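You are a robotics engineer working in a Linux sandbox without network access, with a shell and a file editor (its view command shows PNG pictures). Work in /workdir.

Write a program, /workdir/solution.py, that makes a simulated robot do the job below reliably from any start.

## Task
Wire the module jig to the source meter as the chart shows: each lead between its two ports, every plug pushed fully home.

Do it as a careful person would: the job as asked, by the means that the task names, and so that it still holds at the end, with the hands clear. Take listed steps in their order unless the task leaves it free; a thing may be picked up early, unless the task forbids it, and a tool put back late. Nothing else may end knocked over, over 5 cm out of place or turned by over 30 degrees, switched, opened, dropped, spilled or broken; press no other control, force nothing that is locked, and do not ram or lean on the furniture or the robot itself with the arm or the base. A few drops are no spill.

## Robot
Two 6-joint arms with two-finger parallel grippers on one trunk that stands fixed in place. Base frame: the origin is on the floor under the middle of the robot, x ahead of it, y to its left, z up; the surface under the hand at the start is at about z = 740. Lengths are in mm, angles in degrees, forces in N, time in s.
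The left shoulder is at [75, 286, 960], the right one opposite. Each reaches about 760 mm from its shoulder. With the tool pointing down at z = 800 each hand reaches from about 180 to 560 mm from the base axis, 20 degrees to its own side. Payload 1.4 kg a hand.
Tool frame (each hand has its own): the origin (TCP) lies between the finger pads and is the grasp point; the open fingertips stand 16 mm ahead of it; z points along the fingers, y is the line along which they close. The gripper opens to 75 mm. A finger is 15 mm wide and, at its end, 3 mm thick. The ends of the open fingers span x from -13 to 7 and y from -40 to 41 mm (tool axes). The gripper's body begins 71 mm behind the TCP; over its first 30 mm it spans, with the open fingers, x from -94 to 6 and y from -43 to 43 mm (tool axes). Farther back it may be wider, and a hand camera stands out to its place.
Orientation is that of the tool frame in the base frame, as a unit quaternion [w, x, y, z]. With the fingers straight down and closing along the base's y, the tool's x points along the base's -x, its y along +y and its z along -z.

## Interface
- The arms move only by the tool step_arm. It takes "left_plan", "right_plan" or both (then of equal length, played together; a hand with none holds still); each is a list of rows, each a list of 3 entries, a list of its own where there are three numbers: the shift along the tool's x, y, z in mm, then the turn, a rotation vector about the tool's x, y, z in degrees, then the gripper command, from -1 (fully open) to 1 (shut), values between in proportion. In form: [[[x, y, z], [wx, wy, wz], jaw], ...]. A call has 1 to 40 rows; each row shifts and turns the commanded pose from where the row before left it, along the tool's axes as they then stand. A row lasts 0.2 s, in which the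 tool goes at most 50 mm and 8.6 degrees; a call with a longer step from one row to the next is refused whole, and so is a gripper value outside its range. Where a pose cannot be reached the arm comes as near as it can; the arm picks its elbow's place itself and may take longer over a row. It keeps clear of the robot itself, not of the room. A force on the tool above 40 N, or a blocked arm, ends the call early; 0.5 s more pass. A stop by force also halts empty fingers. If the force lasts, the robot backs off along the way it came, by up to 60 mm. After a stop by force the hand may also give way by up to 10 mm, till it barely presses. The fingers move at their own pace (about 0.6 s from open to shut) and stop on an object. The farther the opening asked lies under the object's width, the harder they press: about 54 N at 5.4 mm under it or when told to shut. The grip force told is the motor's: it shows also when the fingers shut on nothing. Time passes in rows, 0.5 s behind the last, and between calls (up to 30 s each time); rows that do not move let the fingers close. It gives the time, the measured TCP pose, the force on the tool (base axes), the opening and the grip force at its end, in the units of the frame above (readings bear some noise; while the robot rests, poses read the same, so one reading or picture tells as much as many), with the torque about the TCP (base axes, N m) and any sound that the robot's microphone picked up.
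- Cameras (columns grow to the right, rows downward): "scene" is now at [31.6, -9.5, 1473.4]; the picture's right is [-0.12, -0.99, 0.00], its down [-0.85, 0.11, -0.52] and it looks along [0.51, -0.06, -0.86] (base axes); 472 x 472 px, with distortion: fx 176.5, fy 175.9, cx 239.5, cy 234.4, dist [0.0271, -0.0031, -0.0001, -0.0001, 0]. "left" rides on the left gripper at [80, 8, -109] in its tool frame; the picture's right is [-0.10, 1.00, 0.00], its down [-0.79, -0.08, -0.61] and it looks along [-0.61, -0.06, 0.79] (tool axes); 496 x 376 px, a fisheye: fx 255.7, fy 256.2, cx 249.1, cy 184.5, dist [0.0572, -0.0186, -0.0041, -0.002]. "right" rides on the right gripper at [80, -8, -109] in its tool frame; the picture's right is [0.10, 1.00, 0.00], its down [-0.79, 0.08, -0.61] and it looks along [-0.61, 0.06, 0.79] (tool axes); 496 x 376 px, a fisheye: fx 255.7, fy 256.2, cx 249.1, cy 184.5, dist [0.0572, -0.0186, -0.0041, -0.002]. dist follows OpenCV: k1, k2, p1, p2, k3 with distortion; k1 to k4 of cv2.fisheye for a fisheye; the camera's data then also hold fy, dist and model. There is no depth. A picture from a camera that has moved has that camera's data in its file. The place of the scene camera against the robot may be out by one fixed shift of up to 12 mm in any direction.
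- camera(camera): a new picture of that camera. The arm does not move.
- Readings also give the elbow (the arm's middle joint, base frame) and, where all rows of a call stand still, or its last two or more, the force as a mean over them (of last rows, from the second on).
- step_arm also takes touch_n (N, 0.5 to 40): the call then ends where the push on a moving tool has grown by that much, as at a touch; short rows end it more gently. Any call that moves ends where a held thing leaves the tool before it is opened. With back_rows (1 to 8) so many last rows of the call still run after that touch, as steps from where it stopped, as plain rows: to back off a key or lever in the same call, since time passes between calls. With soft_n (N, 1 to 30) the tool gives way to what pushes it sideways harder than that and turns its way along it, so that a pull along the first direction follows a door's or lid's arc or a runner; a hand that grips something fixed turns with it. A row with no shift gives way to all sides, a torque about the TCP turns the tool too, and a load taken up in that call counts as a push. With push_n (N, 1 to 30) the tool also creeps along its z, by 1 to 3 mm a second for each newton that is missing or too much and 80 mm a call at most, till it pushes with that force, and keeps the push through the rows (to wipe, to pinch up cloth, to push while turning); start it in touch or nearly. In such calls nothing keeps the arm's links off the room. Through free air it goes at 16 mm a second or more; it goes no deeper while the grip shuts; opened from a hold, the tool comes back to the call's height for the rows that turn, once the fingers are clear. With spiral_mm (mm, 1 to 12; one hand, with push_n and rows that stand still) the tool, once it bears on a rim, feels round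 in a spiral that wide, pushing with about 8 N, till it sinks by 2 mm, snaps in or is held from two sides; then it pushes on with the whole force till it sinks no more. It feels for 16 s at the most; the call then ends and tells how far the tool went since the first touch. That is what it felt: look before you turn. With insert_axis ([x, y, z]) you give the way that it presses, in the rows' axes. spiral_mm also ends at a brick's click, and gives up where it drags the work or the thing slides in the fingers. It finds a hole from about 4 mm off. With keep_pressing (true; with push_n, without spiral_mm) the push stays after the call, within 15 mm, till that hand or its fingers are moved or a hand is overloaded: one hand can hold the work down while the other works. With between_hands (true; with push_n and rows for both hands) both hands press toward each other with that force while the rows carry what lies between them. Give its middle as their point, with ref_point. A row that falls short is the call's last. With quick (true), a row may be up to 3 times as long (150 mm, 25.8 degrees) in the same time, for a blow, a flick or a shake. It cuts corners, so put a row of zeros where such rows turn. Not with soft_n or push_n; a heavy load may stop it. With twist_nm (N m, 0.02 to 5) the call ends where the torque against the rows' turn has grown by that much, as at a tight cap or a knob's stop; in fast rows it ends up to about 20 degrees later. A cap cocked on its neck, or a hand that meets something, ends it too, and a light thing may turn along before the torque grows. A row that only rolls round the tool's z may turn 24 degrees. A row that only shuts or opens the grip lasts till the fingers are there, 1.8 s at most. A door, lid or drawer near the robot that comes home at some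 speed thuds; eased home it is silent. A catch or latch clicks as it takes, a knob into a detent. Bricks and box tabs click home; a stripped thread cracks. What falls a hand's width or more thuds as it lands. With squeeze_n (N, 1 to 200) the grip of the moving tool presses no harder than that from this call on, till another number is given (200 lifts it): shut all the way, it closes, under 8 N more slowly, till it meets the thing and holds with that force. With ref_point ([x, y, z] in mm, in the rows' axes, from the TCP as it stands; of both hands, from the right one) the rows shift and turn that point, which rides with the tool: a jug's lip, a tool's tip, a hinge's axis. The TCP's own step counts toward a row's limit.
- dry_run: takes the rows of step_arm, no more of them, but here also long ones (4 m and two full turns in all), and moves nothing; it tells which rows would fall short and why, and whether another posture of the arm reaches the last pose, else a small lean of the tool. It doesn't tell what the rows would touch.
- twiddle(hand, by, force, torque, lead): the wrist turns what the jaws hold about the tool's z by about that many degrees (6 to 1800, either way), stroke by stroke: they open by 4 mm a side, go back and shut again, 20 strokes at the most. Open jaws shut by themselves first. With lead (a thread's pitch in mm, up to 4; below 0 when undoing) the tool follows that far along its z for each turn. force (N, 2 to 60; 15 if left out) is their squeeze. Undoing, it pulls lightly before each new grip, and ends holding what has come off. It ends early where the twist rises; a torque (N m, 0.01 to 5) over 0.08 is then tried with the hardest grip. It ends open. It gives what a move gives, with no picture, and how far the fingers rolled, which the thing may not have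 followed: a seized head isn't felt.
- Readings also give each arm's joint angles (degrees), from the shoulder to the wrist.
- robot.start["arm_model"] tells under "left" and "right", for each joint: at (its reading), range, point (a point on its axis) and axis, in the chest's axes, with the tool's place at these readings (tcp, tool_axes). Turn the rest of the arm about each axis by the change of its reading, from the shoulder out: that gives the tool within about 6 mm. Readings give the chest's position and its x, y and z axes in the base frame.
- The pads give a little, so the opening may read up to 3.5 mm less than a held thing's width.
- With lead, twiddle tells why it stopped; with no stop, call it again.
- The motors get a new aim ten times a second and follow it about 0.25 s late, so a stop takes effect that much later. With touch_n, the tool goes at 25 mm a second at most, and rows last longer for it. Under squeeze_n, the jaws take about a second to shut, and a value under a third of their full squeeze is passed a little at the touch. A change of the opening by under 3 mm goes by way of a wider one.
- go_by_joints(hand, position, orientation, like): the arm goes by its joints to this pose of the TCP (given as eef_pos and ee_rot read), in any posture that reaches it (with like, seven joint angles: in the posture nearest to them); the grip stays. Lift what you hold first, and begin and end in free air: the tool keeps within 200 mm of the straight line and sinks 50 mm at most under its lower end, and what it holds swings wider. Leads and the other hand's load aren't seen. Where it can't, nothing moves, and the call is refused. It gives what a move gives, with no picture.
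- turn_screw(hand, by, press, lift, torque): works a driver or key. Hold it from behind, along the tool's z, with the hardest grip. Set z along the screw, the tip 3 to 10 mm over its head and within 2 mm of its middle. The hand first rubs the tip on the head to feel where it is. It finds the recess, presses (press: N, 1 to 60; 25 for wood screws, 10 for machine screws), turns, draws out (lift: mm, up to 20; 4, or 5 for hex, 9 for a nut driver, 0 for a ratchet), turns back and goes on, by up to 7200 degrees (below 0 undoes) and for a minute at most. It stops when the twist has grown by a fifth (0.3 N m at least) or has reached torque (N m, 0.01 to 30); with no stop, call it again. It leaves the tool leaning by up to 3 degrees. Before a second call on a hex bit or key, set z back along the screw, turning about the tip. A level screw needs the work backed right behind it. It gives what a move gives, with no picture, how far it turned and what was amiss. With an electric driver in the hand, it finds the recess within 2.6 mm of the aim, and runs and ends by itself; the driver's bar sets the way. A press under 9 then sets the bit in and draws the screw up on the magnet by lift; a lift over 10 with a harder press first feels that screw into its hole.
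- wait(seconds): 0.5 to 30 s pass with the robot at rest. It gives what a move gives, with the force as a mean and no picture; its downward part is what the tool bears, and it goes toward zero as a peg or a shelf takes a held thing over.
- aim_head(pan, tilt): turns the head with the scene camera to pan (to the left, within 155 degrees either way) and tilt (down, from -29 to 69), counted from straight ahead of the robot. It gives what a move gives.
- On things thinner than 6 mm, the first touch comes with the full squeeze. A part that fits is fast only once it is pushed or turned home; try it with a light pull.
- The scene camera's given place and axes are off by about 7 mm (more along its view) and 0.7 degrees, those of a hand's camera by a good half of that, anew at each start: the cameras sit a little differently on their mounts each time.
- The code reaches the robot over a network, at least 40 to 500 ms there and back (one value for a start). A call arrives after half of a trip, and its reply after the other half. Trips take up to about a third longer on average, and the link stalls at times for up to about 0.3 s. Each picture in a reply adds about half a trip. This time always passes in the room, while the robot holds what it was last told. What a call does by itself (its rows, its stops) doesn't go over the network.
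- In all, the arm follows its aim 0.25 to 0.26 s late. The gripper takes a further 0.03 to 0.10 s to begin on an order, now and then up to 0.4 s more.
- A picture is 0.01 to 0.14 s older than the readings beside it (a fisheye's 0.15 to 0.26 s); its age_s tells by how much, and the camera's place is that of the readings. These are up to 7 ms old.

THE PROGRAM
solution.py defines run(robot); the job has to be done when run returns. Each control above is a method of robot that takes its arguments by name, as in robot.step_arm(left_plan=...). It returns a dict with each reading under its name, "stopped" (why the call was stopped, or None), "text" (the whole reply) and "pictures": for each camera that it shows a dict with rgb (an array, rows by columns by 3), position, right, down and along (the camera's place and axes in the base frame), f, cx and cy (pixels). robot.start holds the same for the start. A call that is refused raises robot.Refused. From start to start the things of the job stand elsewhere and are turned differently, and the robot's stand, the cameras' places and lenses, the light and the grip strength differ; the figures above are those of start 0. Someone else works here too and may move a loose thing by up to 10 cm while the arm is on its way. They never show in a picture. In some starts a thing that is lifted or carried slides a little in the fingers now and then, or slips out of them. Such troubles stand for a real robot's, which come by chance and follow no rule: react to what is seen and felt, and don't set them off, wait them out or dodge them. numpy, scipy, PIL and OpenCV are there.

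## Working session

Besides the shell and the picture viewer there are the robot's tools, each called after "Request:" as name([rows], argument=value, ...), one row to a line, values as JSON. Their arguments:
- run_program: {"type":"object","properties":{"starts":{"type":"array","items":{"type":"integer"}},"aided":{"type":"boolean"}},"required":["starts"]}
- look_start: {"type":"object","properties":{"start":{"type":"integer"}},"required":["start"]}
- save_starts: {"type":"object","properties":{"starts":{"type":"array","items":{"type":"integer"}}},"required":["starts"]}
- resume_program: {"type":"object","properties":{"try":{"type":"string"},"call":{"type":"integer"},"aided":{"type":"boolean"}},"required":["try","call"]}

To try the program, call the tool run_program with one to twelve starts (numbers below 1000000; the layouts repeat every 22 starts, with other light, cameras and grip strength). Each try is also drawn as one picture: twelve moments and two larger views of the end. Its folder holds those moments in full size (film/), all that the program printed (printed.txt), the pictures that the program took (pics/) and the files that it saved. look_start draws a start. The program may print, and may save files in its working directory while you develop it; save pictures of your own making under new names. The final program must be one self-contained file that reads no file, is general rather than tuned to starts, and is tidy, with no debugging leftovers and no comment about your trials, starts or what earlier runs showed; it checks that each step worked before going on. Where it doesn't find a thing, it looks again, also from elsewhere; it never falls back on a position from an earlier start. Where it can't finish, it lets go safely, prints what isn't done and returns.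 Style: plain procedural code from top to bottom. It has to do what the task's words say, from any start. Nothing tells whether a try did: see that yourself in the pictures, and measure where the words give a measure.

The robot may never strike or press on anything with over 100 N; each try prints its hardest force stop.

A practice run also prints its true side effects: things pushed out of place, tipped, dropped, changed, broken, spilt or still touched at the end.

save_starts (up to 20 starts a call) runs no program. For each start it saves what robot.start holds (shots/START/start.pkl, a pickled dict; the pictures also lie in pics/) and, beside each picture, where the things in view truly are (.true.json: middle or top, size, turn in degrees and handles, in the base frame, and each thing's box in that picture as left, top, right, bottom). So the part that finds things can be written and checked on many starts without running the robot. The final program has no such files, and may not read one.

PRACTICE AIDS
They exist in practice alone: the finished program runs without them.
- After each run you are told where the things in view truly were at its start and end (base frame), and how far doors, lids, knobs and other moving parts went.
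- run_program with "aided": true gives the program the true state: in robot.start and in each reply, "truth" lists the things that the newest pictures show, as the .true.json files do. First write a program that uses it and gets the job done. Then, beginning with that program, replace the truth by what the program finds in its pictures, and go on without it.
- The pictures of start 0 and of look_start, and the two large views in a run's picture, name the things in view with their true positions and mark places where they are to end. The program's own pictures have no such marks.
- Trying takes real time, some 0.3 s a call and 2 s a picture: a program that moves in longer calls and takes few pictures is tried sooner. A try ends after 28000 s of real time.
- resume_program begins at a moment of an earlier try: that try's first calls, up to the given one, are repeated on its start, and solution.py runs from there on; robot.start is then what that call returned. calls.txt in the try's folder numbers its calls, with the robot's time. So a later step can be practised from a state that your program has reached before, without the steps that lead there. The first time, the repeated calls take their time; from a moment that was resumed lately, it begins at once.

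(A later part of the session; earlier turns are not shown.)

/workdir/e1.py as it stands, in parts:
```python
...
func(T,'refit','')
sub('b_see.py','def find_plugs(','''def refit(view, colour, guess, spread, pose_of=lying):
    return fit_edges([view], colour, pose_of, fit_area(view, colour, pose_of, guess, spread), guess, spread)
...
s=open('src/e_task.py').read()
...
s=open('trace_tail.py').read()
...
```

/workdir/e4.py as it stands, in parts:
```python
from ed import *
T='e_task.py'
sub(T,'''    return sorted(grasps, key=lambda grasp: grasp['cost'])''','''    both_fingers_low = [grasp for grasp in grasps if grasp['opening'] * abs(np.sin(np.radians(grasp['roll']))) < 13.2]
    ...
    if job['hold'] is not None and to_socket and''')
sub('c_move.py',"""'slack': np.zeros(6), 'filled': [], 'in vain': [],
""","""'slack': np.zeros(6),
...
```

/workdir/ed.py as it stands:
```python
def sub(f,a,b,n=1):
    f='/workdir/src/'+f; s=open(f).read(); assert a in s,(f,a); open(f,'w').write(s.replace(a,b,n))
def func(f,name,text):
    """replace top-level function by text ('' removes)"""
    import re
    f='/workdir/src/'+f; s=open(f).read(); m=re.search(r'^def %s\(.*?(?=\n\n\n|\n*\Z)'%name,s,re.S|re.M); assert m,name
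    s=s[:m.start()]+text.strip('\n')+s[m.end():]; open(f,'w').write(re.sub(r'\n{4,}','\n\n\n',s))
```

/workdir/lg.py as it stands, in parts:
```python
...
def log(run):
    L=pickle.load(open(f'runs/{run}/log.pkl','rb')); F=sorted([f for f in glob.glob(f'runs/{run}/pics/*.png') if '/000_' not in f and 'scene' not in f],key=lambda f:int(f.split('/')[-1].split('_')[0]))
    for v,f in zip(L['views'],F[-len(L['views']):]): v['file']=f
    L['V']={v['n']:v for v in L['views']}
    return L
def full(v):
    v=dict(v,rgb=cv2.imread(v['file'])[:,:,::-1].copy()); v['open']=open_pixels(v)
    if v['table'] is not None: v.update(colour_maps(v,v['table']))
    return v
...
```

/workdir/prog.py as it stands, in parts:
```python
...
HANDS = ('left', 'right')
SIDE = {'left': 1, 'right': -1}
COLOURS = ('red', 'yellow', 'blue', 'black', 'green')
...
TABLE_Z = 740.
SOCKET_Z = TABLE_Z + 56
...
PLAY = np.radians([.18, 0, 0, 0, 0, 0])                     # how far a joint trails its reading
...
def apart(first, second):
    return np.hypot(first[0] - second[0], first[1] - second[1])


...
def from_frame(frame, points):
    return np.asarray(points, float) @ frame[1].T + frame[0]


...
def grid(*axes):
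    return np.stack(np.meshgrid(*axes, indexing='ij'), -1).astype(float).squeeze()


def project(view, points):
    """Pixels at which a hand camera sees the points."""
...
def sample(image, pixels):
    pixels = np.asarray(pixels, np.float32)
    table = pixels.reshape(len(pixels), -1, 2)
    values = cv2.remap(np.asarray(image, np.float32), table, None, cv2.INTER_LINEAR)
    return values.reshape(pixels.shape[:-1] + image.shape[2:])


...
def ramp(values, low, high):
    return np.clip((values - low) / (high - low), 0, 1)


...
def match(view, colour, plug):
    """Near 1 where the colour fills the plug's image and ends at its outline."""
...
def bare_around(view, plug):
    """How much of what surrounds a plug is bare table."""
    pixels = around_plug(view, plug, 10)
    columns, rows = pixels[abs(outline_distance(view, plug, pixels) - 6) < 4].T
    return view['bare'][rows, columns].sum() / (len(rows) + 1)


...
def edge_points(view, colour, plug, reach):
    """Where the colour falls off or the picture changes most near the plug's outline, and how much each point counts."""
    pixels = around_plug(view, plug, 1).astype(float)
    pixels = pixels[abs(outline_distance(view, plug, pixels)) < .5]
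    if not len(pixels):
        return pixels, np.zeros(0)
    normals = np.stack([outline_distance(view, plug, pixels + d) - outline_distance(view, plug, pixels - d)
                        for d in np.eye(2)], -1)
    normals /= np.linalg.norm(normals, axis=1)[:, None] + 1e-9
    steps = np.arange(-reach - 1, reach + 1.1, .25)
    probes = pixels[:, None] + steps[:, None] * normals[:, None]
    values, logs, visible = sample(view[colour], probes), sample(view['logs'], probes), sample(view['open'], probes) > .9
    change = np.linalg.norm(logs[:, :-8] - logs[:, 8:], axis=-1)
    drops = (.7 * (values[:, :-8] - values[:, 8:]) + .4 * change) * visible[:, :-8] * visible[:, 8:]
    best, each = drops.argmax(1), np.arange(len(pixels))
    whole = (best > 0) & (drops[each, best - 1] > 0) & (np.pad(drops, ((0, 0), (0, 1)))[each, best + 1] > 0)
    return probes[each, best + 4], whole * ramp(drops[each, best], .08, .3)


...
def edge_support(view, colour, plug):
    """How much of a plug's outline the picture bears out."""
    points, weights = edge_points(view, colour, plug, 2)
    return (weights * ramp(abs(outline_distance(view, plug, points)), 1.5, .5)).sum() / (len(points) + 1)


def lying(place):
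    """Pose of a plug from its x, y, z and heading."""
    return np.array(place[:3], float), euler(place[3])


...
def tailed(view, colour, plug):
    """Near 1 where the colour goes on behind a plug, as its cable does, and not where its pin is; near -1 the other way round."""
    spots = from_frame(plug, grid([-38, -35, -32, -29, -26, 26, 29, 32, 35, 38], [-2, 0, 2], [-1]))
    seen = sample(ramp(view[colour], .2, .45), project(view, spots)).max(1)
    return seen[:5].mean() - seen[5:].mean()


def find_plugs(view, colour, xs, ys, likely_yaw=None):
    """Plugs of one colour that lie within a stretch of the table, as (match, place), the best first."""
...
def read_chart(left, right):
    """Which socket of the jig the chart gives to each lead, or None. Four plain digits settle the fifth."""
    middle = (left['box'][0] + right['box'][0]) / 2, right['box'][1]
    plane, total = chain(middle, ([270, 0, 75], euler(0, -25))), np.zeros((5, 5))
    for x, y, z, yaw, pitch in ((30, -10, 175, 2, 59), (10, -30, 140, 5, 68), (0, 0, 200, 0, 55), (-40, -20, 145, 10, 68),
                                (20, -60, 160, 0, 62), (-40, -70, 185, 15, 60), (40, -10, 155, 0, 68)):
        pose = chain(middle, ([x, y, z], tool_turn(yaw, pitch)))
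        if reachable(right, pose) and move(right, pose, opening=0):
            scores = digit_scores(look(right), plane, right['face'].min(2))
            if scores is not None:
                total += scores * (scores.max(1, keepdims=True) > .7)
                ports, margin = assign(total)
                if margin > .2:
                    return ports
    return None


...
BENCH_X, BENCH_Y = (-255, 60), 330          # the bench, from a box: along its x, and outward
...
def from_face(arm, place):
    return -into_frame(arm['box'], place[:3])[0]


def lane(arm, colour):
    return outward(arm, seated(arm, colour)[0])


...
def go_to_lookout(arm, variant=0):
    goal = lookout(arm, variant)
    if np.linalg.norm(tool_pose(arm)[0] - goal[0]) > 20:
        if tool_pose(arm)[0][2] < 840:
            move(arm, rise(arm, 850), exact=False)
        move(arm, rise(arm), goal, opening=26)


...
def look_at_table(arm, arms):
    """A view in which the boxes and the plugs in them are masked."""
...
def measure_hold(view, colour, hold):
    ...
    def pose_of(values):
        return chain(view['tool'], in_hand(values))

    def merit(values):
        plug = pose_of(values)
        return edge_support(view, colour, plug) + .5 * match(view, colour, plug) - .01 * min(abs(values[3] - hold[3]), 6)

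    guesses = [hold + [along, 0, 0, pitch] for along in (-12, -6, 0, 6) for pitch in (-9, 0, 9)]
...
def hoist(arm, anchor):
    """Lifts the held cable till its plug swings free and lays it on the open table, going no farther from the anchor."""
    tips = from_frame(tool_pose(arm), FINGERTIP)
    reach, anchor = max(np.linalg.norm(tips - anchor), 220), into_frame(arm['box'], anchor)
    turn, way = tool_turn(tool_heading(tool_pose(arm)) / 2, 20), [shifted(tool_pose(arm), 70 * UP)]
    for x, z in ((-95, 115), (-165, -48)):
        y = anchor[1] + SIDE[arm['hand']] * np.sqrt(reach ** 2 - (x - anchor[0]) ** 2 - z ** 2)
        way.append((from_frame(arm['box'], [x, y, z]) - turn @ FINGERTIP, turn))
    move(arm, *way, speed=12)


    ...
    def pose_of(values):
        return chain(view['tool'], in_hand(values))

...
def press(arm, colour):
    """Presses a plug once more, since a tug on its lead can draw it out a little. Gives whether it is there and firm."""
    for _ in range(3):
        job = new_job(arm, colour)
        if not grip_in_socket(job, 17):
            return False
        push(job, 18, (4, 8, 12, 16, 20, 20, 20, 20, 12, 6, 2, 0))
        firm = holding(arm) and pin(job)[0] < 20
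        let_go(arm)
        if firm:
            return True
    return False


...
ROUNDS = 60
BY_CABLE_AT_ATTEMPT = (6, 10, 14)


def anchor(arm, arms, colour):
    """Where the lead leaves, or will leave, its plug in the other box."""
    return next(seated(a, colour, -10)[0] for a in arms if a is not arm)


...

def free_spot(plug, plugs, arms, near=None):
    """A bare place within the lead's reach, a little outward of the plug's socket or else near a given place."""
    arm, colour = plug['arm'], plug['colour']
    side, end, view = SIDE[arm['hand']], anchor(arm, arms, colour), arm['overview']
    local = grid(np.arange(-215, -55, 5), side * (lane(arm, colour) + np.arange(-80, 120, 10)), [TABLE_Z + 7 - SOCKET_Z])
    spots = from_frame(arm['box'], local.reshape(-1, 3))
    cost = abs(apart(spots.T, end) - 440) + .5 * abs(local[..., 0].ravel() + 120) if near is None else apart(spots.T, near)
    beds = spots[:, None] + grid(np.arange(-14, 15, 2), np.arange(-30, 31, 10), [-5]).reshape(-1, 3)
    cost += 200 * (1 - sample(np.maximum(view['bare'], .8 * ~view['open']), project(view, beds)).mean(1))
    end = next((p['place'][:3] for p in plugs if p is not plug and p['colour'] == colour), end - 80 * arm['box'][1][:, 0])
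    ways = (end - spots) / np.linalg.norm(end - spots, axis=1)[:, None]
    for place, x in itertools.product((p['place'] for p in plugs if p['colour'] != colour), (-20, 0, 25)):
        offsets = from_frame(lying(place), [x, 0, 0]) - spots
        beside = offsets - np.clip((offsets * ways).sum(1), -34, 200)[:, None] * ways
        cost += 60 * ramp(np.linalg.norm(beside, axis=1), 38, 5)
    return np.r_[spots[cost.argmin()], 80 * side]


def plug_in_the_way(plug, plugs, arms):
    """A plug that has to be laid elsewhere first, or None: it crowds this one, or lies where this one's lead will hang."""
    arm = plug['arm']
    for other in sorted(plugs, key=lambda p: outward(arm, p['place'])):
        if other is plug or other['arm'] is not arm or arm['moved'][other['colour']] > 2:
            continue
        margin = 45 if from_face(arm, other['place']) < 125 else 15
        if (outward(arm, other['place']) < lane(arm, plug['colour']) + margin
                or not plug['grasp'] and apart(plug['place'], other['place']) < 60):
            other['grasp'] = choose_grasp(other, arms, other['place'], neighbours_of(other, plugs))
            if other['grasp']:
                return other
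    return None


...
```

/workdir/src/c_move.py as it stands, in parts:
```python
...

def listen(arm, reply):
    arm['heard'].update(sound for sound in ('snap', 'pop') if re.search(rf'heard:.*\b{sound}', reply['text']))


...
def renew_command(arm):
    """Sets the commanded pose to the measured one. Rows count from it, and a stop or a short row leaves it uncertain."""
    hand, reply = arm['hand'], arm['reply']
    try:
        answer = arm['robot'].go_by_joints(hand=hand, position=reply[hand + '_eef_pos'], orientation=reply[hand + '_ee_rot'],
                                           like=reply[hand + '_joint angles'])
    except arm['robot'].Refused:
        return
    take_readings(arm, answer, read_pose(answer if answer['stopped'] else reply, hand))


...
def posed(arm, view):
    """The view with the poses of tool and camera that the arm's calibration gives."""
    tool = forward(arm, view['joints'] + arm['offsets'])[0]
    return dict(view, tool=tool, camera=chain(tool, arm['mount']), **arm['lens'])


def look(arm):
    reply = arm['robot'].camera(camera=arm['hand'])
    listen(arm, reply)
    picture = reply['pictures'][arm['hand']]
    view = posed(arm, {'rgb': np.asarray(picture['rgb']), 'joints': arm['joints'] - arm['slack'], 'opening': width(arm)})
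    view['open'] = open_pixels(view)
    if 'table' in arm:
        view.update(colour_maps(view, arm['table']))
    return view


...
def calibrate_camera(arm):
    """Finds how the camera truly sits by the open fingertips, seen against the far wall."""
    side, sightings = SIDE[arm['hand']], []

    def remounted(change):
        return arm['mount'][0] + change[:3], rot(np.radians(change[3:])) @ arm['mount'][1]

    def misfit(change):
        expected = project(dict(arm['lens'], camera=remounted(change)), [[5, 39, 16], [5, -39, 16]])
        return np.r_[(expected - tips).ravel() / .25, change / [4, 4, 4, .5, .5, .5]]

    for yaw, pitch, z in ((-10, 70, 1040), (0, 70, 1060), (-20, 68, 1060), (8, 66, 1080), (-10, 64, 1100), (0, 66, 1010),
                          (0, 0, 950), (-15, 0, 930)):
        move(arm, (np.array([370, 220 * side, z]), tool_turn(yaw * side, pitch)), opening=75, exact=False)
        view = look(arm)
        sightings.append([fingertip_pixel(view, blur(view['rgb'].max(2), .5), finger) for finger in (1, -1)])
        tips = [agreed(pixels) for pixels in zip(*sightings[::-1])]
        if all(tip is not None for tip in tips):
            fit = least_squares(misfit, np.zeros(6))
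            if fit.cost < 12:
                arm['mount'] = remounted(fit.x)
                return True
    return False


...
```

```bash
cd /workdir && python - <<'E'
from ed import *
sub('b_see.py','''"""Where the colour falls off or the picture changes most near the plug's outline, and how much each point counts."""''',
 '''"""Where the colour falls off or the picture changes most near the plug's outline, with a weight for each point."""''')
sub('b_see.py',"""    values, logs, visible = sample(view[colour], probes), sample(view['logs'], probes), sample(view['open'], probes) > .9
""","""    values, logs = sample(view[colour], probes), sample(view['logs'], probes)
    visible = sample(view['open'], probes) > .9
""")
sub('b_see.py','''"""Near 1 where the colour goes on behind a plug, as its cable does, and not where its pin is; near -1 the other way round."""''',
 '''"""Near 1 where the colour goes on behind a plug, as its cable does; near -1 where it goes on in front."""''')
sub('c_move.py',"""    listen(arm, reply)
    arm.update(reply=reply, command=command, joints=joints, slack=np.clip(arm['slack'] + joints - arm['joints'], -PLAY, PLAY))
""","""    slack = np.clip(arm['slack'] + joints - arm['joints'], -PLAY, PLAY)
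    arm.update(reply=reply, command=command, joints=joints, slack=slack)
    listen(arm, reply)
""")
sub('c_move.py','Rows count from it, and a stop or a short row leaves it uncertain.','Rows count from it, and a stop or short row leaves it uncertain.')
sub('c_move.py',"""position=reply[hand + '_eef_pos'], orientation=reply[hand + '_ee_rot'],
                                           like=""","""position=reply[hand + '_eef_pos'],
                                           orientation=reply[hand + '_ee_rot'], like=""")
sub('c_move.py',"""    picture = reply['pictures'][arm['hand']]
    view = posed(arm, {'rgb': np.asarray(picture['rgb']), ""","""    rgb = np.asarray(reply['pictures'][arm['hand']]['rgb'])
    view = posed(arm, {'rgb': rgb, """)
sub('c_move.py',"""(-10, 64, 1100), (0, 66, 1010),
                          (0, 0, 950)""","""(-10, 64, 1100),
                          (0, 66, 1010), (0, 0, 950)""")
sub('d_chart.py',"""(0, 0, 200, 0, 55), (-40, -20, 145, 10, 68),
                                (20, -60, 160, 0, 62), (-40, -70, 185, 15, 60), (40, -10, 155, 0, 68)):""","""(0, 0, 200, 0, 55),
                                (-40, -20, 145, 10, 68), (20, -60, 160, 0, 62), (-40, -70, 185, 15, 60),
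                                (40, -10, 155, 0, 68)):""")
func('e_task.py','survey','''
def plugs_in_view(arm, arms, colour):
    """Believable sightings of plugs of one colour in the arm's overview, as (merit, place, arm)."""
    view, (x, y, _), side, sightings = arm['overview'], arm['box'][0], SIDE[arm['hand']], []
    for score, place in find_plugs(view, colour, x + np.array(BENCH_X), sorted([y - 240 * side, y + BENCH_Y * side])):
        support, bare = edge_support(view, colour, lying(place)), bare_around(view, lying(place))
        in_vain = any(c == colour and apart(p, place) < 25 for a in arms for c, p in a['in vain'])
        if score > .45 and support > .4 and bare > .35 and from_face(arm, place) < 250 and not in_vain:
            sightings.append((score + support - abs(place[1] - view['camera'][0][1]) / 1000, place, arm))
    return sightings


def survey(arms, variant):
    """Looks at the table from both hands and gives the loose plugs, each with the arm whose box it is for."""
    for arm in arms:
        go_to_lookout(arm, variant)
    for arm in arms:
        renew_command(arm)
        arm['overview'] = look_at_table(arm, arms)
    plugs = []
    for colour in COLOURS:
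        waiting, places = [arm for arm in arms if colour not in arm['filled']], []
        if not waiting:
            continue
        seen = sorted((s for arm in arms for s in plugs_in_view(arm, arms, colour)), key=lambda s: -s[0])
        for _, place, _ in seen:
            if len(places) < len(waiting) and all(apart(place, p) > 70 for p in places):
                places.append(place)
        places.sort(key=lambda p: -p[1])
        if len(places) == 1:
            waiting.sort(key=lambda arm: abs(arm['box'][0][1] - places[0][1]))
        for arm, place in zip(waiting, places):
            own = [p for _, p, viewer in seen if viewer is arm and apart(place, p) < 45]
            plugs.append({'colour': colour, 'arm': arm, 'place': (own + [place])[0]})
    return plugs
''')
sub('e_task.py',"""        plug = pose_of(values)
        return edge_support(view, colour, plug) + .5 * match(view, colour, plug) - .01 * min(abs(values[3] - hold[3]), 6)
""","""        plug, tilt = pose_of(values), abs(values[3] - hold[3])
        return edge_support(view, colour, plug) + .5 * match(view, colour, plug) - .01 * min(tilt, 6)
""")
sub('e_task.py','on the open table, going no farther from the anchor.','on the open table, no farther from the anchor.')
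sub('e_task.py','Presses a plug once more, since a tug on its lead can draw it out a little.','Presses a plug again, as a tug on its lead can draw it out a little.')
func('e_task.py','free_spot','''
def free_spot(plug, plugs, arms, near=None):
    """A bare place within the lead's reach, a little outward of the plug's socket or else near a given place.

    Neither the plug nor its cable should come to lie across another plug.
    """
    arm, colour = plug['arm'], plug['colour']
    side, end, view = SIDE[arm['hand']], anchor(arm, arms, colour), arm['overview']
    ys = side * (lane(arm, colour) + np.arange(-80, 120, 10))
    local = grid(np.arange(-215, -55, 5), ys, [TABLE_Z + 7 - SOCKET_Z]).reshape(-1, 3)
    spots = from_frame(arm['box'], local)
    cost = abs(apart(spots.T, end) - LEAD_REACH) + .5 * abs(local[:, 0] + 120) if near is None else apart(spots.T, near)
    beds = spots[:, None] + grid(np.arange(-14, 15, 2), np.arange(-30, 31, 10), [-5]).reshape(-1, 3)
    cost += 200 * (1 - sample(np.maximum(view['bare'], .8 * ~view['open']), project(view, beds)).mean(1))
    partners = [p['place'][:3] for p in plugs if p is not plug and p['colour'] == colour]
    end = partners[0] if partners else end - 80 * arm['box'][1][:, 0]
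    ways = (end - spots) / np.linalg.norm(end - spots, axis=1)[:, None]
    for place, x in itertools.product((p['place'] for p in plugs if p['colour'] != colour), (-20, 0, 25)):
        offsets = from_frame(lying(place), [x, 0, 0]) - spots
        beside = offsets - np.clip((offsets * ways).sum(1), -34, 200)[:, None] * ways
        cost += 60 * ramp(np.linalg.norm(beside, axis=1), 38, 5)
    return np.r_[spots[cost.argmin()], 80 * side]
''')
sub('e_task.py',"BY_CABLE_AT_ATTEMPT = (6, 10, 14)\n","BY_CABLE_AT_ATTEMPT = (6, 10, 14)\nLEAD_REACH = 440        # how far a plug can lie from its lead's other end with the cable still slack\n")
sub('e_task.py',"A plug that has to be laid elsewhere first, or None: it crowds this one, or lies where this one's lead will hang.","A plug to be laid elsewhere first, or None: it crowds this one, or lies where this one's lead will hang.")
E
python build.py final && awk 'length>120' solution.py | wc -l && python t41.py | head -5 && python - <<'E'
# offline check: the tidied survey gives the same answer as the logged run
from lg import *
import prog
L=log('023_start132'); arms=[dict(L['arms'][h],filled=[]) for h in HANDS]
line=next(l for l in open('runs/023_start132/trace.txt') if 'survey' in l); n=int(line.split()[0]); print(line)
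prog.go_to_lookout=lambda *a:None; prog.renew_command=lambda a:None
prog.look=lambda arm:full(L['V'][max(k for k in L['V'] if k<=n and L['V'][k]['hand']==arm['hand'])])
print(' '.join('%s-%s%s'%(p['arm']['hand'][0],p['colour'][:3],p['place'][[0,1,3]].round().astype(int).tolist()) for p in prog.survey(arms,0)).replace(', ',','))
E
head -30 solution.py; tail -62 solution.py; grep -n -i "trial\|start [0-9]\|run [0-9]\|debug" solution.py
```

```text
0
18 59 rblu 84,-36 old 94,99 new 95,100 0 | red14,167 yel203,-18 bla202,130 gre135,64
18 191 lbla 177,46 old 134,9 new 135,9 10 | red60,6 yel186,162 blu90,66
18 301 lred 57,1 old 139,129 new 129,129 0 | yel186,129 blu89,66
23 258 rblu 85,28 old 59,99 new 60,99 146 | bla98,103 gre145,32
24 124 rred 58,28 old 115,19 new 114,19 0 | blu70,109 bla158,179 gre149,-19
49 survey l-red[475,91,82] r-red[444,-413,265] l-yel[340,266,89] r-yel[328,-232,279] l-blu[482,210,82] r-blu[438,-292,264] l-bla[302,169,84] r-bla[350,-325,257] l-gre[499,303,86] r-gre[492,-202,268]

l-red[475,91,82] r-red[444,-413,265] l-yel[340,266,89] r-yel[328,-232,279] l-blu[482,210,82] r-blu[438,-292,264] l-bla[302,169,84] r-bla[350,-325,257] l-gre[499,303,86] r-gre[492,-202,268]
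"""Wires the module jig to the source meter as the chart shows.

The left hand serves the meter and the right hand the jig. Lengths are in mm; poses are (position, rotation matrix)
in the base frame. A plug's own frame lies in the middle of its body, with x along the pin and z up. A box's frame
lies in its middle socket, with x into the face and y to the left.
"""
import collections
import functools
import itertools
import re

import cv2
import numpy as np
from scipy.optimize import least_squares, lsq_linear
from scipy.spatial.transform import Rotation

HANDS = ('left', 'right')
SIDE = {'left': 1, 'right': -1}
COLOURS = ('red', 'yellow', 'blue', 'black', 'green')
HUES = {'red': (.85, .28), 'yellow': (.12, .8), 'blue': (-.45, -.78), 'green': (-.7, -.05)}
TABLE_Z = 740.
SOCKET_Z = TABLE_Z + 56
SOCKETS = np.array([[0, y, 0] for y in (80, 40, 0, -40, -80)], float)
UP = np.array([0, 0, 1.])

JOINTS = [0, 1, 3, 4, 5, 6]
STIFFNESS = np.array([80, 80, 80, 10, 10, 10.]) * 1000      # N mm per rad
DEAD_BAND = np.radians([.38, 1.3, 1, .82, .55, .6])          # how far friction lets each joint trail its command
DROOP = np.radians([0, -.2, -.1, 0, 0, 0])
PLAY = np.radians([.18, 0, 0, 0, 0, 0])                     # how far a joint trails its reading
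        if plug:
            break
    if plug:
        plug['grasp'] = choose_grasp(plug, arms, plug['place'], neighbours_of(plug, plugs))
        other = plug_in_the_way(plug, plugs, arms)
        if other:
            serve(other, plugs, arms, to_socket=False)
            arm['moved'][other['colour']] += 1
            return
    else:
        job = new_job(arm, colour)
        put_away(job, push_home(job), free_spot(job, plugs, arms))
    if plug and plug['grasp'] and arm['attempts'][colour] not in BY_CABLE_AT_ATTEMPT:
        serve(plug, plugs, arms, to_socket=True)
    elif colour not in arm['filled']:
        fetch_by_cable(arm, arms, colour, plugs)
    arm['attempts'][colour] += 1


def loose_ends(arms):
    return [(arm, colour) for arm in arms for colour in COLOURS if colour not in arm['filled']]


def wire(arms):
    """Plugs in one plug after the other, till a last press finds them all home.

    The boxes are filled from their inner sockets outward, so that no lead has to be carried round one that is in place.
    """
    for rounds_left in reversed(range(ROUNDS)):
        arm, colour = min(loose_ends(arms), key=lambda end: lane(*end) + 50 * (end[0]['attempts'][end[1]] // 8))
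        work_on(arm, arms, colour)
        pulled_out = sum(arm['heard'].pop('pop', 0) for arm in arms)
        if pulled_out or not loose_ends(arms) or not rounds_left:
            for arm in arms:
                press_all(arm)
        if not loose_ends(arms):
            return


def get_ready(arms):
    """Calibrates both arms on their boxes and reads which socket each lead belongs in. Gives whether that worked."""
    left, right = arms
    for arm in arms:
        move(arm, (np.array([280, 290 * SIDE[arm['hand']], 990]), tool_turn(0, 10)), exact=False)
    for arm in arms:
        if not (calibrate_camera(arm) and calibrate_arm(arm)):
            return False
        learn_table_colour(arm)
    left['ports'], right['ports'] = read_meter(left), read_chart(left, right)
    return right['ports'] is not None


def run(robot):
    arms = [new_arm(robot, hand) for hand in HANDS]
    if not get_ready(arms):
        print('Not done: the boxes or the chart could not be made out, so no lead was plugged in.')
        return
    wire(arms)
    for arm in arms:
        go_to_lookout(arm)
    for arm, colour in loose_ends(arms):
        print(f"Not done: the {colour} lead is not home in the {'meter' if arm['hand'] == 'left' else 'jig'}.")
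646:        trial = dict(arm, offsets=np.radians(values[:6]))
647:        errors = np.array([project(posed(trial, v), from_frame(box_of(values), SOCKETS)) - v['row'] for v in views])
```

```bash
cd /workdir && sed -i 's/\btrial\b/adjusted/' src/c_move.py && python build.py final && python -c "import solution" && cp -r src src_v7 && cp solution.py tmp/solution_v7.py; md5sum solution.py
```

```text
ba12f76fcd881cbb31ff7f9816dd24a0  solution.py
```

Request:
run_program(starts=[20,21,4401,4403,4404,4407,4408,4409,4411,4413,4415,4417])

```text
start 20: the program ran to its end; ended at 922 s after 438 calls; force stops 0; side effects: none; picture: runs/024_start20/film.png
truly, at the start (base frame, mm): red lead middle [462.0, -50.0, 743.0]; red plug middle [451.0, 210.0, 747.0], turned -92.0 degrees; red plug middle [473.0, -309.0, 747.0], turned 93.0 degrees; yellow lead middle [298.0, 150.0, 743.0]; yellow plug middle [303.0, 409.0, 747.0], turned -92.0 degrees; yellow plug middle [291.0, -110.0, 747.0], turned 86.0 degrees; blue lead middle [386.0, 137.0, 743.0]; blue plug middle [361.0, 396.0, 747.0], turned -82.0 degrees; blue plug middle [413.0, -122.0, 747.0], turned 97.0 degrees; black lead middle [312.0, -10.0, 743.0]; black plug middle [317.0, 250.0, 747.0], turned -93.0 degrees; black plug middle [307.0, -270.0, 747.0], turned 89.0 degrees; green lead middle [351.0, 35.0, 743.0]; green plug middle [359.0, 295.0, 747.0], turned -93.0 degrees; green plug middle [341.0, -225.0, 747.0], turned 88.0 degrees; blue lead box middle [565.0, -675.0, 750.0], turned -82.0 degrees
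truly, at the end (base frame, mm): red lead middle [393.0, 92.0, 763.0]; red plug middle [475.0, 283.0, 796.0], turned 94.0 degrees; red plug middle [475.0, -97.0, 796.0], turned 103.0 degrees; yellow lead middle [360.0, 91.0, 766.0]; yellow plug middle [475.0, 243.0, 796.0], turned -83.0 degrees; yellow plug middle [475.0, -57.0, 796.0], turned 106.0 degrees; blue lead middle [393.0, 13.0, 764.0]; blue plug middle [475.0, 203.0, 796.0], turned -110.0 degrees; blue plug middle [475.0, -177.0, 796.0], turned 134.0 degrees; black lead middle [391.0, -27.0, 765.0]; black plug middle [475.0, 163.0, 796.0], turned -100.0 degrees; black plug middle [475.0, -217.0, 796.0], turned 103.0 degrees; green lead middle [354.0, -4.0, 764.0]; green plug middle [475.0, 123.0, 796.0], turned -95.0 degrees; green plug middle [475.0, -137.0, 796.0], turned -79.0 degrees

start 21: the program ran to its end; ended at 753 s after 388 calls; force stops 0; side effects: none; picture: runs/024_start21/film.png
truly, at the start (base frame, mm): red lead middle [451.0, 47.0, 743.0]; red plug middle [454.0, 307.0, 747.0], turned -95.0 degrees; red plug middle [449.0, -213.0, 747.0], turned 90.0 degrees; yellow lead middle [274.0, 23.0, 743.0]; yellow plug middle [271.0, 282.0, 747.0], turned -90.0 degrees; yellow plug middle [276.0, -237.0, 747.0], turned 88.0 degrees; blue lead middle [391.0, 74.0, 743.0]; blue plug middle [378.0, 334.0, 747.0], turned -85.0 degrees; blue plug middle [404.0, -185.0, 747.0], turned 94.0 degrees; black lead middle [312.0, -50.0, 743.0]; black plug middle [310.0, 210.0, 747.0], turned -91.0 degrees; black plug middle [314.0, -310.0, 747.0], turned 89.0 degrees; green lead middle [355.0, -8.0, 743.0]; green plug middle [352.0, 252.0, 747.0], turned -91.0 degrees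; green plug middle [356.0, -268.0, 747.0], turned 90.0 degrees
truly, at the end (base frame, mm): red lead middle [397.0, 94.0, 761.0]; red plug middle [475.0, 283.0, 796.0], turned -101.0 degrees; red plug middle [475.0, -97.0, 796.0], turned -108.0 degrees; yellow lead middle [360.0, 92.0, 766.0]; yellow plug middle [475.0, 243.0, 796.0], turned -109.0 degrees; yellow plug middle [475.0, -57.0, 796.0], turned 94.0 degrees; blue lead middle [393.0, 13.0, 764.0]; blue plug middle [475.0, 203.0, 796.0], turned 84.0 degrees; blue plug middle [475.0, -177.0, 796.0], turned -122.0 degrees; black lead middle [386.0, -26.0, 776.0]; black plug middle [475.0, 163.0, 796.0], turned 92.0 degrees; black plug middle [475.0, -217.0, 796.0], turned -112.0 degrees; green lead middle [355.0, -5.0, 761.0]; green plug middle [475.0, 123.0, 796.0], turned -98.0 degrees; green plug middle [475.0, -137.0, 796.0], turned 153.0 degrees

start 4401: the program ran to its end; ended at 827 s after 421 calls; force stops 0; side effects: none; picture: runs/024_start4401/film.png
truly, at the start (base frame, mm): red lead middle [362.0, -30.0, 743.0]; red plug middle [362.0, 230.0, 747.0], turned -91.0 degrees; red plug middle [359.0, -290.0, 747.0], turned 88.0 degrees; yellow lead middle [280.0, 49.0, 743.0]; yellow plug middle [288.0, 308.0, 747.0], turned -93.0 degrees; yellow plug middle [271.0, -211.0, 747.0], turned 86.0 degrees; blue lead middle [419.0, 92.0, 743.0]; blue plug middle [430.0, 352.0, 747.0], turned -92.0 degrees; blue plug middle [406.0, -167.0, 747.0], turned 88.0 degrees; black lead middle [400.0, -5.0, 743.0]; black plug middle [379.0, 252.0, 747.0], turned -72.0 degrees; black plug middle [392.0, -265.0, 747.0], turned 88.0 degrees; green lead middle [343.0, 98.0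, 743.0]; green plug middle [347.0, 358.0, 747.0], turned -92.0 degrees; green plug middle [339.0, -162.0, 747.0], turned 89.0 degrees
truly, at the end (base frame, mm): red lead middle [386.0, 88.0, 775.0]; red plug middle [475.0, 283.0, 796.0], turned 97.0 degrees; red plug middle [475.0, -97.0, 796.0], turned -113.0 degrees; yellow lead middle [360.0, 92.0, 767.0]; yellow plug middle [475.0, 243.0, 796.0], turned -152.0 degrees; yellow plug middle [475.0, -57.0, 796.0], turned -129.0 degrees; blue lead middle [395.0, 14.0, 762.0]; blue plug middle [475.0, 203.0, 796.0], turned 116.0 degrees; blue plug middle [475.0, -177.0, 796.0], turned -115.0 degrees; black lead middle [392.0, -25.0, 765.0]; black plug middle [475.0, 163.0, 796.0], turned -131.0 degrees; black plug middle [475.0, -217.0, 796.0], turned -100.0 degrees; green lead middle [370.0, 24.0, 768.0]; green plug middle [475.0, 123.0, 796.0], turned -105.0 degrees; green plug middle [475.0, -137.0, 796.0], turned -93.0 degrees

start 4403: the program ran to its end; ended at 971 s after 466 calls; force stops 0; side effects: none; picture: runs/024_start4403/film.png
truly, at the start (base frame, mm): red lead middle [370.0, -94.0, 743.0]; red plug middle [359.0, 166.0, 747.0], turned -77.0 degrees; red plug middle [380.0, -353.0, 747.0], turned 91.0 degrees; yellow lead middle [282.0, -17.0, 743.0]; yellow plug middle [282.0, 243.0, 747.0], turned -91.0 degrees; yellow plug middle [281.0, -277.0, 747.0], turned 88.0 degrees; blue lead middle [402.0, 111.0, 743.0]; blue plug middle [401.0, 367.0, 747.0], turned -156.0 degrees; blue plug middle [390.0, -146.0, 747.0], turned 85.0 degrees; black lead middle [419.0, -10.0, 743.0]; black plug middle [438.0, 250.0, 747.0], turned -92.0 degrees; black plug middle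 [398.0, -269.0, 747.0], turned 85.0 degrees; green lead middle [404.0, 131.0, 744.0]; green plug middle [449.0, 386.0, 747.0], turned -120.0 degrees; green plug middle [338.0, -119.0, 747.0], turned -119.0 degrees
truly, at the end (base frame, mm): red lead middle [392.0, 39.0, 769.0]; red plug middle [475.0, 233.0, 796.0], turned -122.0 degrees; red plug middle [475.0, -147.0, 796.0], turned -155.0 degrees; yellow lead middle [360.0, 41.0, 767.0]; yellow plug middle [475.0, 193.0, 796.0], turned -140.0 degrees; yellow plug middle [475.0, -107.0, 796.0], turned 108.0 degrees; blue lead middle [391.0, -37.0, 766.0]; blue plug middle [475.0, 153.0, 796.0], turned -122.0 degrees; blue plug middle [475.0, -227.0, 796.0], turned -160.0 degrees; black lead middle [393.0, -77.0, 763.0]; black plug middle [475.0, 113.0, 796.0], turned -163.0 degrees; black plug middle [475.0, -267.0, 796.0], turned -134.0 degrees; green lead middle [353.0, -56.0, 764.0]; green plug middle [475.0, 73.0, 796.0], turned -123.0 degrees; green plug middle [475.0, -187.0, 796.0], turned -163.0 degrees

start 4404: the program ran to its end; ended at 825 s after 419 calls; force stops 0; side effects: none; picture: runs/024_start4404/film.png
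truly, at the start (base frame, mm): red lead middle [503.0, -31.0, 743.0]; red plug middle [497.0, 229.0, 747.0], turned -91.0 degrees; red plug middle [510.0, -291.0, 747.0], turned 92.0 degrees; yellow lead middle [331.0, -23.0, 743.0]; yellow plug middle [336.0, 237.0, 747.0], turned -92.0 degrees; yellow plug middle [325.0, -283.0, 747.0], turned 87.0 degrees; blue lead middle [452.0, -37.0, 743.0]; blue plug middle [459.0, 223.0, 747.0], turned -91.0 degrees; blue plug middle [445.0, -297.0, 747.0], turned 90.0 degrees; black lead middle [484.0, 71.0, 743.0]; black plug middle [468.0, 331.0, 747.0], turned -84.0 degrees; black plug middle [490.0, -189.0, 747.0], turned 84.0 degrees; green lead middle [374.0, 67.0, 743.0]; green plug middle [352.0, 326.0, 747.0], turned -86.0 degrees; green plug middle [394.0, -192.0, 747.0], turned 95.0 degrees
truly, at the end (base frame, mm): red lead middle [444.0, 42.0, 764.0]; red plug middle [525.0, 233.0, 796.0], turned -46.0 degrees; red plug middle [525.0, -147.0, 796.0], turned 87.0 degrees; yellow lead middle [410.0, 41.0, 768.0]; yellow plug middle [525.0, 193.0, 796.0], turned -99.0 degrees; yellow plug middle [525.0, -107.0, 796.0], turned 61.0 degrees; blue lead middle [443.0, -37.0, 763.0]; blue plug middle [525.0, 153.0, 796.0], turned -108.0 degrees; blue plug middle [525.0, -227.0, 796.0], turned -89.0 degrees; black lead middle [437.0, -75.0, 773.0]; black plug middle [525.0, 113.0, 796.0], turned 99.0 degrees; black plug middle [525.0, -267.0, 796.0], turned -115.0 degrees; green lead middle [405.0, -52.0, 762.0]; green plug middle [525.0, 73.0, 796.0], turned -102.0 degrees; green plug middle [525.0, -187.0, 796.0], turned -94.0 degrees

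start 4407: the program ran to its end; ended at 878 s after 435 calls; force stops 0; side effects: none; picture: runs/024_start4407/film.png
truly, at the start (base frame, mm): red lead middle [445.0, -36.0, 743.0]; red plug middle [453.0, 224.0, 747.0], turned -95.0 degrees; red plug middle [437.0, -296.0, 747.0], turned 87.0 degrees; yellow lead middle [276.0, 71.0, 743.0]; yellow plug middle [271.0, 331.0, 747.0], turned -90.0 degrees; yellow plug middle [280.0, -189.0, 747.0], turned 89.0 degrees; blue lead middle [425.0, 81.0, 743.0]; blue plug middle [420.0, 340.0, 747.0], turned -86.0 degrees; blue plug middle [432.0, -179.0, 747.0], turned 90.0 degrees; black lead middle [327.0, -55.0, 743.0]; black plug middle [321.0, 204.0, 747.0], turned -83.0 degrees; black plug middle [341.0, -315.0, 747.0], turned 88.0 degrees; green lead middle [367.0, 94.0, 743.0]; green plug middle [384.0, 353.0, 747.0], turned -97.0 degrees; green plug middle [363.0, -166.0, 747.0], turned 92.0 degrees
truly, at the end (base frame, mm): red lead middle [392.0, 92.0, 766.0]; red plug middle [475.0, 283.0, 796.0], turned 94.0 degrees; red plug middle [475.0, -97.0, 796.0], turned -127.0 degrees; yellow lead middle [360.0, 92.0, 766.0]; yellow plug middle [475.0, 243.0, 796.0], turned -88.0 degrees; yellow plug middle [475.0, -57.0, 796.0], turned 107.0 degrees; blue lead middle [394.0, 13.0, 763.0]; blue plug middle [475.0, 203.0, 796.0], turned -136.0 degrees; blue plug middle [475.0, -177.0, 796.0], turned -102.0 degrees; black lead middle [391.0, -26.0, 766.0]; black plug middle [475.0, 163.0, 796.0], turned -137.0 degrees; black plug middle [475.0, -217.0, 796.0], turned -111.0 degrees; green lead middle [355.0, -2.0, 763.0]; green plug middle [475.0, 123.0, 796.0], turned -101.0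 degrees; green plug middle [475.0, -137.0, 796.0], turned 109.0 degrees

start 4408: the program ran to its end; ended at 861 s after 375 calls; force stops 0; side effects: none; picture: runs/024_start4408/film.png
truly, at the start (base frame, mm): red lead middle [451.0, -20.0, 743.0]; red plug middle [451.0, 239.0, 747.0], turned -94.0 degrees; red plug middle [451.0, -280.0, 747.0], turned 90.0 degrees; yellow lead middle [291.0, 11.0, 743.0]; yellow plug middle [296.0, 271.0, 747.0], turned -92.0 degrees; yellow plug middle [284.0, -249.0, 747.0], turned 86.0 degrees; blue lead middle [415.0, -50.0, 743.0]; blue plug middle [421.0, 210.0, 747.0], turned -89.0 degrees; blue plug middle [411.0, -310.0, 747.0], turned 90.0 degrees; black lead middle [345.0, -128.0, 743.0]; black plug middle [325.0, 123.0, 747.0], turned -109.0 degrees; black plug middle [365.0, -376.0, 747.0], turned 36.0 degrees; green lead middle [356.0, -45.0, 743.0]; green plug middle [356.0, 212.0, 747.0], turned -74.0 degrees; green plug middle [348.0, -301.0, 747.0], turned 94.0 degrees
truly, at the end (base frame, mm): red lead middle [395.0, -7.0, 762.0]; red plug middle [475.0, 183.0, 796.0], turned -103.0 degrees; red plug middle [475.0, -197.0, 796.0], turned 105.0 degrees; yellow lead middle [360.0, -8.0, 766.0]; yellow plug middle [475.0, 143.0, 796.0], turned -131.0 degrees; yellow plug middle [475.0, -157.0, 796.0], turned 109.0 degrees; blue lead middle [394.0, -87.0, 763.0]; blue plug middle [475.0, 103.0, 796.0], turned 169.0 degrees; blue plug middle [475.0, -277.0, 796.0], turned -92.0 degrees; black lead middle [385.0, -126.0, 777.0]; black plug middle [475.0, 63.0, 796.0], turned 101.0 degrees; black plug middle [475.0, -317.0, 796.0], turned -104.0 degrees; green lead middle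 [359.0, -94.0, 762.0]; green plug middle [475.0, 23.0, 796.0], turned -112.0 degrees; green plug middle [475.0, -237.0, 796.0], turned 94.0 degrees

start 4409: the program ran to its end; ended at 1187 s after 570 calls; force stops 0; side effects: none; picture: runs/024_start4409/film.png
truly, at the start (base frame, mm): red lead middle [468.0, -33.0, 743.0]; red plug middle [477.0, 226.0, 747.0], turned -96.0 degrees; red plug middle [458.0, -293.0, 747.0], turned 88.0 degrees; yellow lead middle [331.0, 33.0, 743.0]; yellow plug middle [332.0, 293.0, 747.0], turned -91.0 degrees; yellow plug middle [329.0, -227.0, 747.0], turned 87.0 degrees; blue lead middle [438.0, 88.0, 743.0]; blue plug middle [437.0, 348.0, 747.0], turned -89.0 degrees; blue plug middle [439.0, -172.0, 747.0], turned 92.0 degrees; black lead middle [392.0, -57.0, 743.0]; black plug middle [376.0, 197.0, 747.0], turned -106.0 degrees; black plug middle [405.0, -310.0, 747.0], turned 54.0 degrees; green lead middle [410.0, 18.0, 743.0]; green plug middle [404.0, 275.0, 747.0], turned -91.0 degrees; green plug middle [387.0, -237.0, 747.0], turned 134.0 degrees
truly, at the end (base frame, mm): red lead middle [443.0, 93.0, 762.0]; red plug middle [525.0, 283.0, 796.0], turned -30.0 degrees; red plug middle [525.0, -97.0, 796.0], turned -94.0 degrees; yellow lead middle [410.0, 91.0, 767.0]; yellow plug middle [525.0, 243.0, 796.0], turned -99.0 degrees; yellow plug middle [525.0, -57.0, 796.0], turned -102.0 degrees; blue lead middle [444.0, 13.0, 762.0]; blue plug middle [525.0, 203.0, 796.0], turned 100.0 degrees; blue plug middle [525.0, -177.0, 796.0], turned -138.0 degrees; black lead middle [436.0, -26.0, 767.0]; black plug middle [525.0, 163.0, 796.0], turned 118.0 degrees; black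 plug middle [525.0, -217.0, 796.0], turned -96.0 degrees; green lead middle [406.0, -6.0, 761.0]; green plug middle [525.0, 123.0, 796.0], turned -94.0 degrees; green plug middle [525.0, -137.0, 796.0], turned 110.0 degrees

start 4411: the program ran to its end; ended at 803 s after 409 calls; force stops 0; side effects: none; picture: runs/024_start4411/film.png
truly, at the start (base frame, mm): red lead middle [442.0, -78.0, 743.0]; red plug middle [437.0, 182.0, 747.0], turned -93.0 degrees; red plug middle [448.0, -338.0, 747.0], turned 91.0 degrees; yellow lead middle [421.0, 57.0, 743.0]; yellow plug middle [406.0, 317.0, 747.0], turned -88.0 degrees; yellow plug middle [435.0, -203.0, 747.0], turned 91.0 degrees; blue lead middle [387.0, -80.0, 743.0]; blue plug middle [385.0, 180.0, 747.0], turned -88.0 degrees; blue plug middle [390.0, -340.0, 747.0], turned 92.0 degrees; black lead middle [300.0, -135.0, 743.0]; black plug middle [303.0, 125.0, 747.0], turned -92.0 degrees; black plug middle [298.0, -395.0, 747.0], turned 89.0 degrees; green lead middle [338.0, -56.0, 743.0]; green plug middle [337.0, 204.0, 747.0], turned -91.0 degrees; green plug middle [338.0, -316.0, 747.0], turned 90.0 degrees
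truly, at the end (base frame, mm): red lead middle [388.0, -6.0, 764.0]; red plug middle [475.0, 183.0, 796.0], turned 160.0 degrees; red plug middle [475.0, -197.0, 796.0], turned 178.0 degrees; yellow lead middle [376.0, 8.0, 762.0]; yellow plug middle [475.0, 143.0, 796.0], turned 116.0 degrees; yellow plug middle [475.0, -157.0, 796.0], turned 115.0 degrees; blue lead middle [389.0, -87.0, 767.0]; blue plug middle [475.0, 103.0, 796.0], turned -128.0 degrees; blue plug middle [475.0, -277.0, 796.0], turned -113.0 degrees; black lead middle [385.0, -126.0, 777.0]; black plug middle [475.0, 63.0, 796.0], turned 119.0 degrees; black plug middle [475.0, -317.0, 796.0], turned -104.0 degrees; green lead middle [354.0, -103.0, 762.0]; green plug middle [475.0, 23.0, 796.0], turned -178.0 degrees; green plug middle [475.0, -237.0, 796.0], turned -110.0 degrees

start 4413: the program ran to its end; ended at 898 s after 426 calls; force stops 0; side effects: none; picture: runs/024_start4413/film.png
truly, at the start (base frame, mm): red lead middle [458.0, -74.0, 743.0]; red plug middle [442.0, 185.0, 747.0], turned -97.0 degrees; red plug middle [492.0, -331.0, 747.0], turned 96.0 degrees; yellow lead middle [296.0, 117.0, 743.0]; yellow plug middle [311.0, 376.0, 747.0], turned -102.0 degrees; yellow plug middle [282.0, -143.0, 747.0], turned 82.0 degrees; blue lead middle [415.0, 44.0, 743.0]; blue plug middle [401.0, 303.0, 747.0], turned 86.0 degrees; blue plug middle [431.0, -216.0, 747.0], turned 88.0 degrees; black lead middle [306.0, -4.0, 743.0]; black plug middle [313.0, 256.0, 747.0], turned -93.0 degrees; black plug middle [300.0, -264.0, 747.0], turned 89.0 degrees; green lead middle [398.0, 157.0, 743.0]; green plug middle [447.0, 412.0, 747.0], turned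 -71.0 degrees; green plug middle [346.0, -97.0, 747.0], turned 76.0 degrees; blue lead box middle [565.0, -675.0, 750.0], turned -82.0 degrees
truly, at the end (base frame, mm): red lead middle [389.0, 93.0, 767.0]; red plug middle [475.0, 283.0, 796.0], turned 92.0 degrees; red plug middle [475.0, -97.0, 796.0], turned -89.0 degrees; yellow lead middle [362.0, 92.0, 764.0]; yellow plug middle [475.0, 243.0, 796.0], turned 163.0 degrees; yellow plug middle [475.0, -57.0, 796.0], turned 103.0 degrees; blue lead middle [389.0, 14.0, 765.0]; blue plug middle [475.0, 203.0, 796.0], turned 169.0 degrees; blue plug middle [475.0, -177.0, 796.0], turned -93.0 degrees; black lead middle [385.0, -24.0, 776.0]; black plug middle [475.0, 163.0, 796.0], turned 138.0 degrees; black plug middle [475.0, -217.0, 796.0], turned -153.0 degrees; green lead middle [373.0, -20.0, 762.0]; green plug middle [475.0, 123.0, 796.0], turned -95.0 degrees; green plug middle [475.0, -137.0, 796.0], turned -90.0 degrees

start 4415: the program ran to its end; ended at 892 s after 438 calls; force stops 0; side effects: none; picture: runs/024_start4415/film.png
truly, at the start (base frame, mm): red lead middle [424.0, -42.0, 743.0]; red plug middle [424.0, 218.0, 747.0], turned -97.0 degrees; red plug middle [424.0, -302.0, 747.0], turned 91.0 degrees; yellow lead middle [463.0, -130.0, 743.0]; yellow plug middle [497.0, 128.0, 747.0], turned 75.0 degrees; yellow plug middle [437.0, -388.0, 747.0], turned 79.0 degrees; blue lead middle [514.0, 110.0, 743.0]; blue plug middle [524.0, 370.0, 747.0], turned -91.0 degrees; blue plug middle [506.0, -150.0, 747.0], turned 90.0 degrees; black lead middle [361.0, -69.0, 743.0]; black plug middle [364.0, 191.0, 747.0], turned -92.0 degrees; black plug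 middle [358.0, -329.0, 747.0], turned 88.0 degrees; green lead middle [474.0, -42.0, 743.0]; green plug middle [480.0, 217.0, 747.0], turned -115.0 degrees; green plug middle [472.0, -302.0, 747.0], turned 91.0 degrees
truly, at the end (base frame, mm): red lead middle [443.0, 37.0, 763.0]; red plug middle [525.0, 233.0, 796.0], turned 103.0 degrees; red plug middle [525.0, -147.0, 796.0], turned -131.0 degrees; yellow lead middle [416.0, 32.0, 765.0]; yellow plug middle [525.0, 193.0, 796.0], turned 89.0 degrees; yellow plug middle [525.0, -107.0, 796.0], turned 96.0 degrees; blue lead middle [436.0, -37.0, 774.0]; blue plug middle [525.0, 153.0, 796.0], turned -95.0 degrees; blue plug middle [525.0, -227.0, 796.0], turned 82.0 degrees; black lead middle [434.0, -76.0, 777.0]; black plug middle [525.0, 113.0, 796.0], turned 48.0 degrees; black plug middle [525.0, -267.0, 796.0], turned -95.0 degrees; green lead middle [424.0, -38.0, 762.0]; green plug middle [525.0, 73.0, 796.0], turned -97.0 degrees; green plug middle [525.0, -187.0, 796.0], turned -119.0 degrees

start 4417: the program ran to its end; ended at 846 s after 419 calls; force stops 0; side effects: none; picture: runs/024_start4417/film.png
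truly, at the start (base frame, mm): red lead middle [409.0, -84.0, 743.0]; red plug middle [447.0, 174.0, 747.0], turned -96.0 degrees; red plug middle [369.0, -341.0, 747.0], turned 82.0 degrees; yellow lead middle [281.0, -41.0, 743.0]; yellow plug middle [279.0, 219.0, 747.0], turned -91.0 degrees; yellow plug middle [282.0, -301.0, 747.0], turned 88.0 degrees; blue lead middle [384.0, 39.0, 743.0]; blue plug middle [385.0, 285.0, 747.0], turned -169.0 degrees; blue plug middle [402.0, -216.0, 747.0], turned -111.0 degrees; black lead middle [318.0, -42.0, 743.0]; black plug middle [318.0, 218.0, 747.0], turned -93.0 degrees; black plug middle [318.0, -302.0, 747.0], turned 89.0 degrees; green lead middle [383.0, 70.0, 743.0]; green plug middle [423.0, 327.0, 747.0], turned 179.0 degrees; green plug middle [348.0, -187.0, 747.0], turned 132.0 degrees
truly, at the end (base frame, mm): red lead middle [398.0, 36.0, 764.0]; red plug middle [475.0, 233.0, 796.0], turned 90.0 degrees; red plug middle [475.0, -147.0, 796.0], turned 176.0 degrees; yellow lead middle [362.0, 42.0, 764.0]; yellow plug middle [475.0, 193.0, 796.0], turned -150.0 degrees; yellow plug middle [475.0, -107.0, 796.0], turned 94.0 degrees; blue lead middle [389.0, -33.0, 771.0]; blue plug middle [475.0, 153.0, 796.0], turned -127.0 degrees; blue plug middle [475.0, -227.0, 796.0], turned -132.0 degrees; black lead middle [389.0, -76.0, 772.0]; black plug middle [475.0, 113.0, 796.0], turned 109.0 degrees; black plug middle [475.0, -267.0, 796.0], turned -129.0 degrees; green lead middle [377.0, -21.0, 766.0]; green plug middle [475.0, 73.0, 796.0], turned -109.0 degrees; green plug middle [475.0, -187.0, 796.0], turned -90.0 degrees
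```

```bash
cd /workdir; cat runs/024_*/printed.txt | head; cat runs/024_*/calls.txt | cut -d' ' -f4- | sort | uniq -c; grep -n "stopp\|block\|left the" runs/024_*/calls.txt | cut -c1-160; cat runs/024_start4409/pics/$(ls runs/024_start4409/pics | grep json | sed -n 60p) | tr -d ' \n' | cut -c1-500; echo; md5sum solution.py runs/024_start20/solution.py
```

```text
   1601 camera
    307 go_by_joints
   3296 step_arm
{"position":[336.6,167.7,857.9],"right":[0.0175,0.9998,0.0029],"down":[0.375,-0.0093,0.927],"along":[0.9269,-0.0151,-0.375],"f":255.7,"cx":249.1,"cy":184.5,"fy":256.2,"dist":[0.0572,-0.0186,-0.0041,-0.002],"model":"fisheye","age_s":0.2}

ba12f76fcd881cbb31ff7f9816dd24a0  solution.py
ba12f76fcd881cbb31ff7f9816dd24a0  runs/024_start20/solution.py
```

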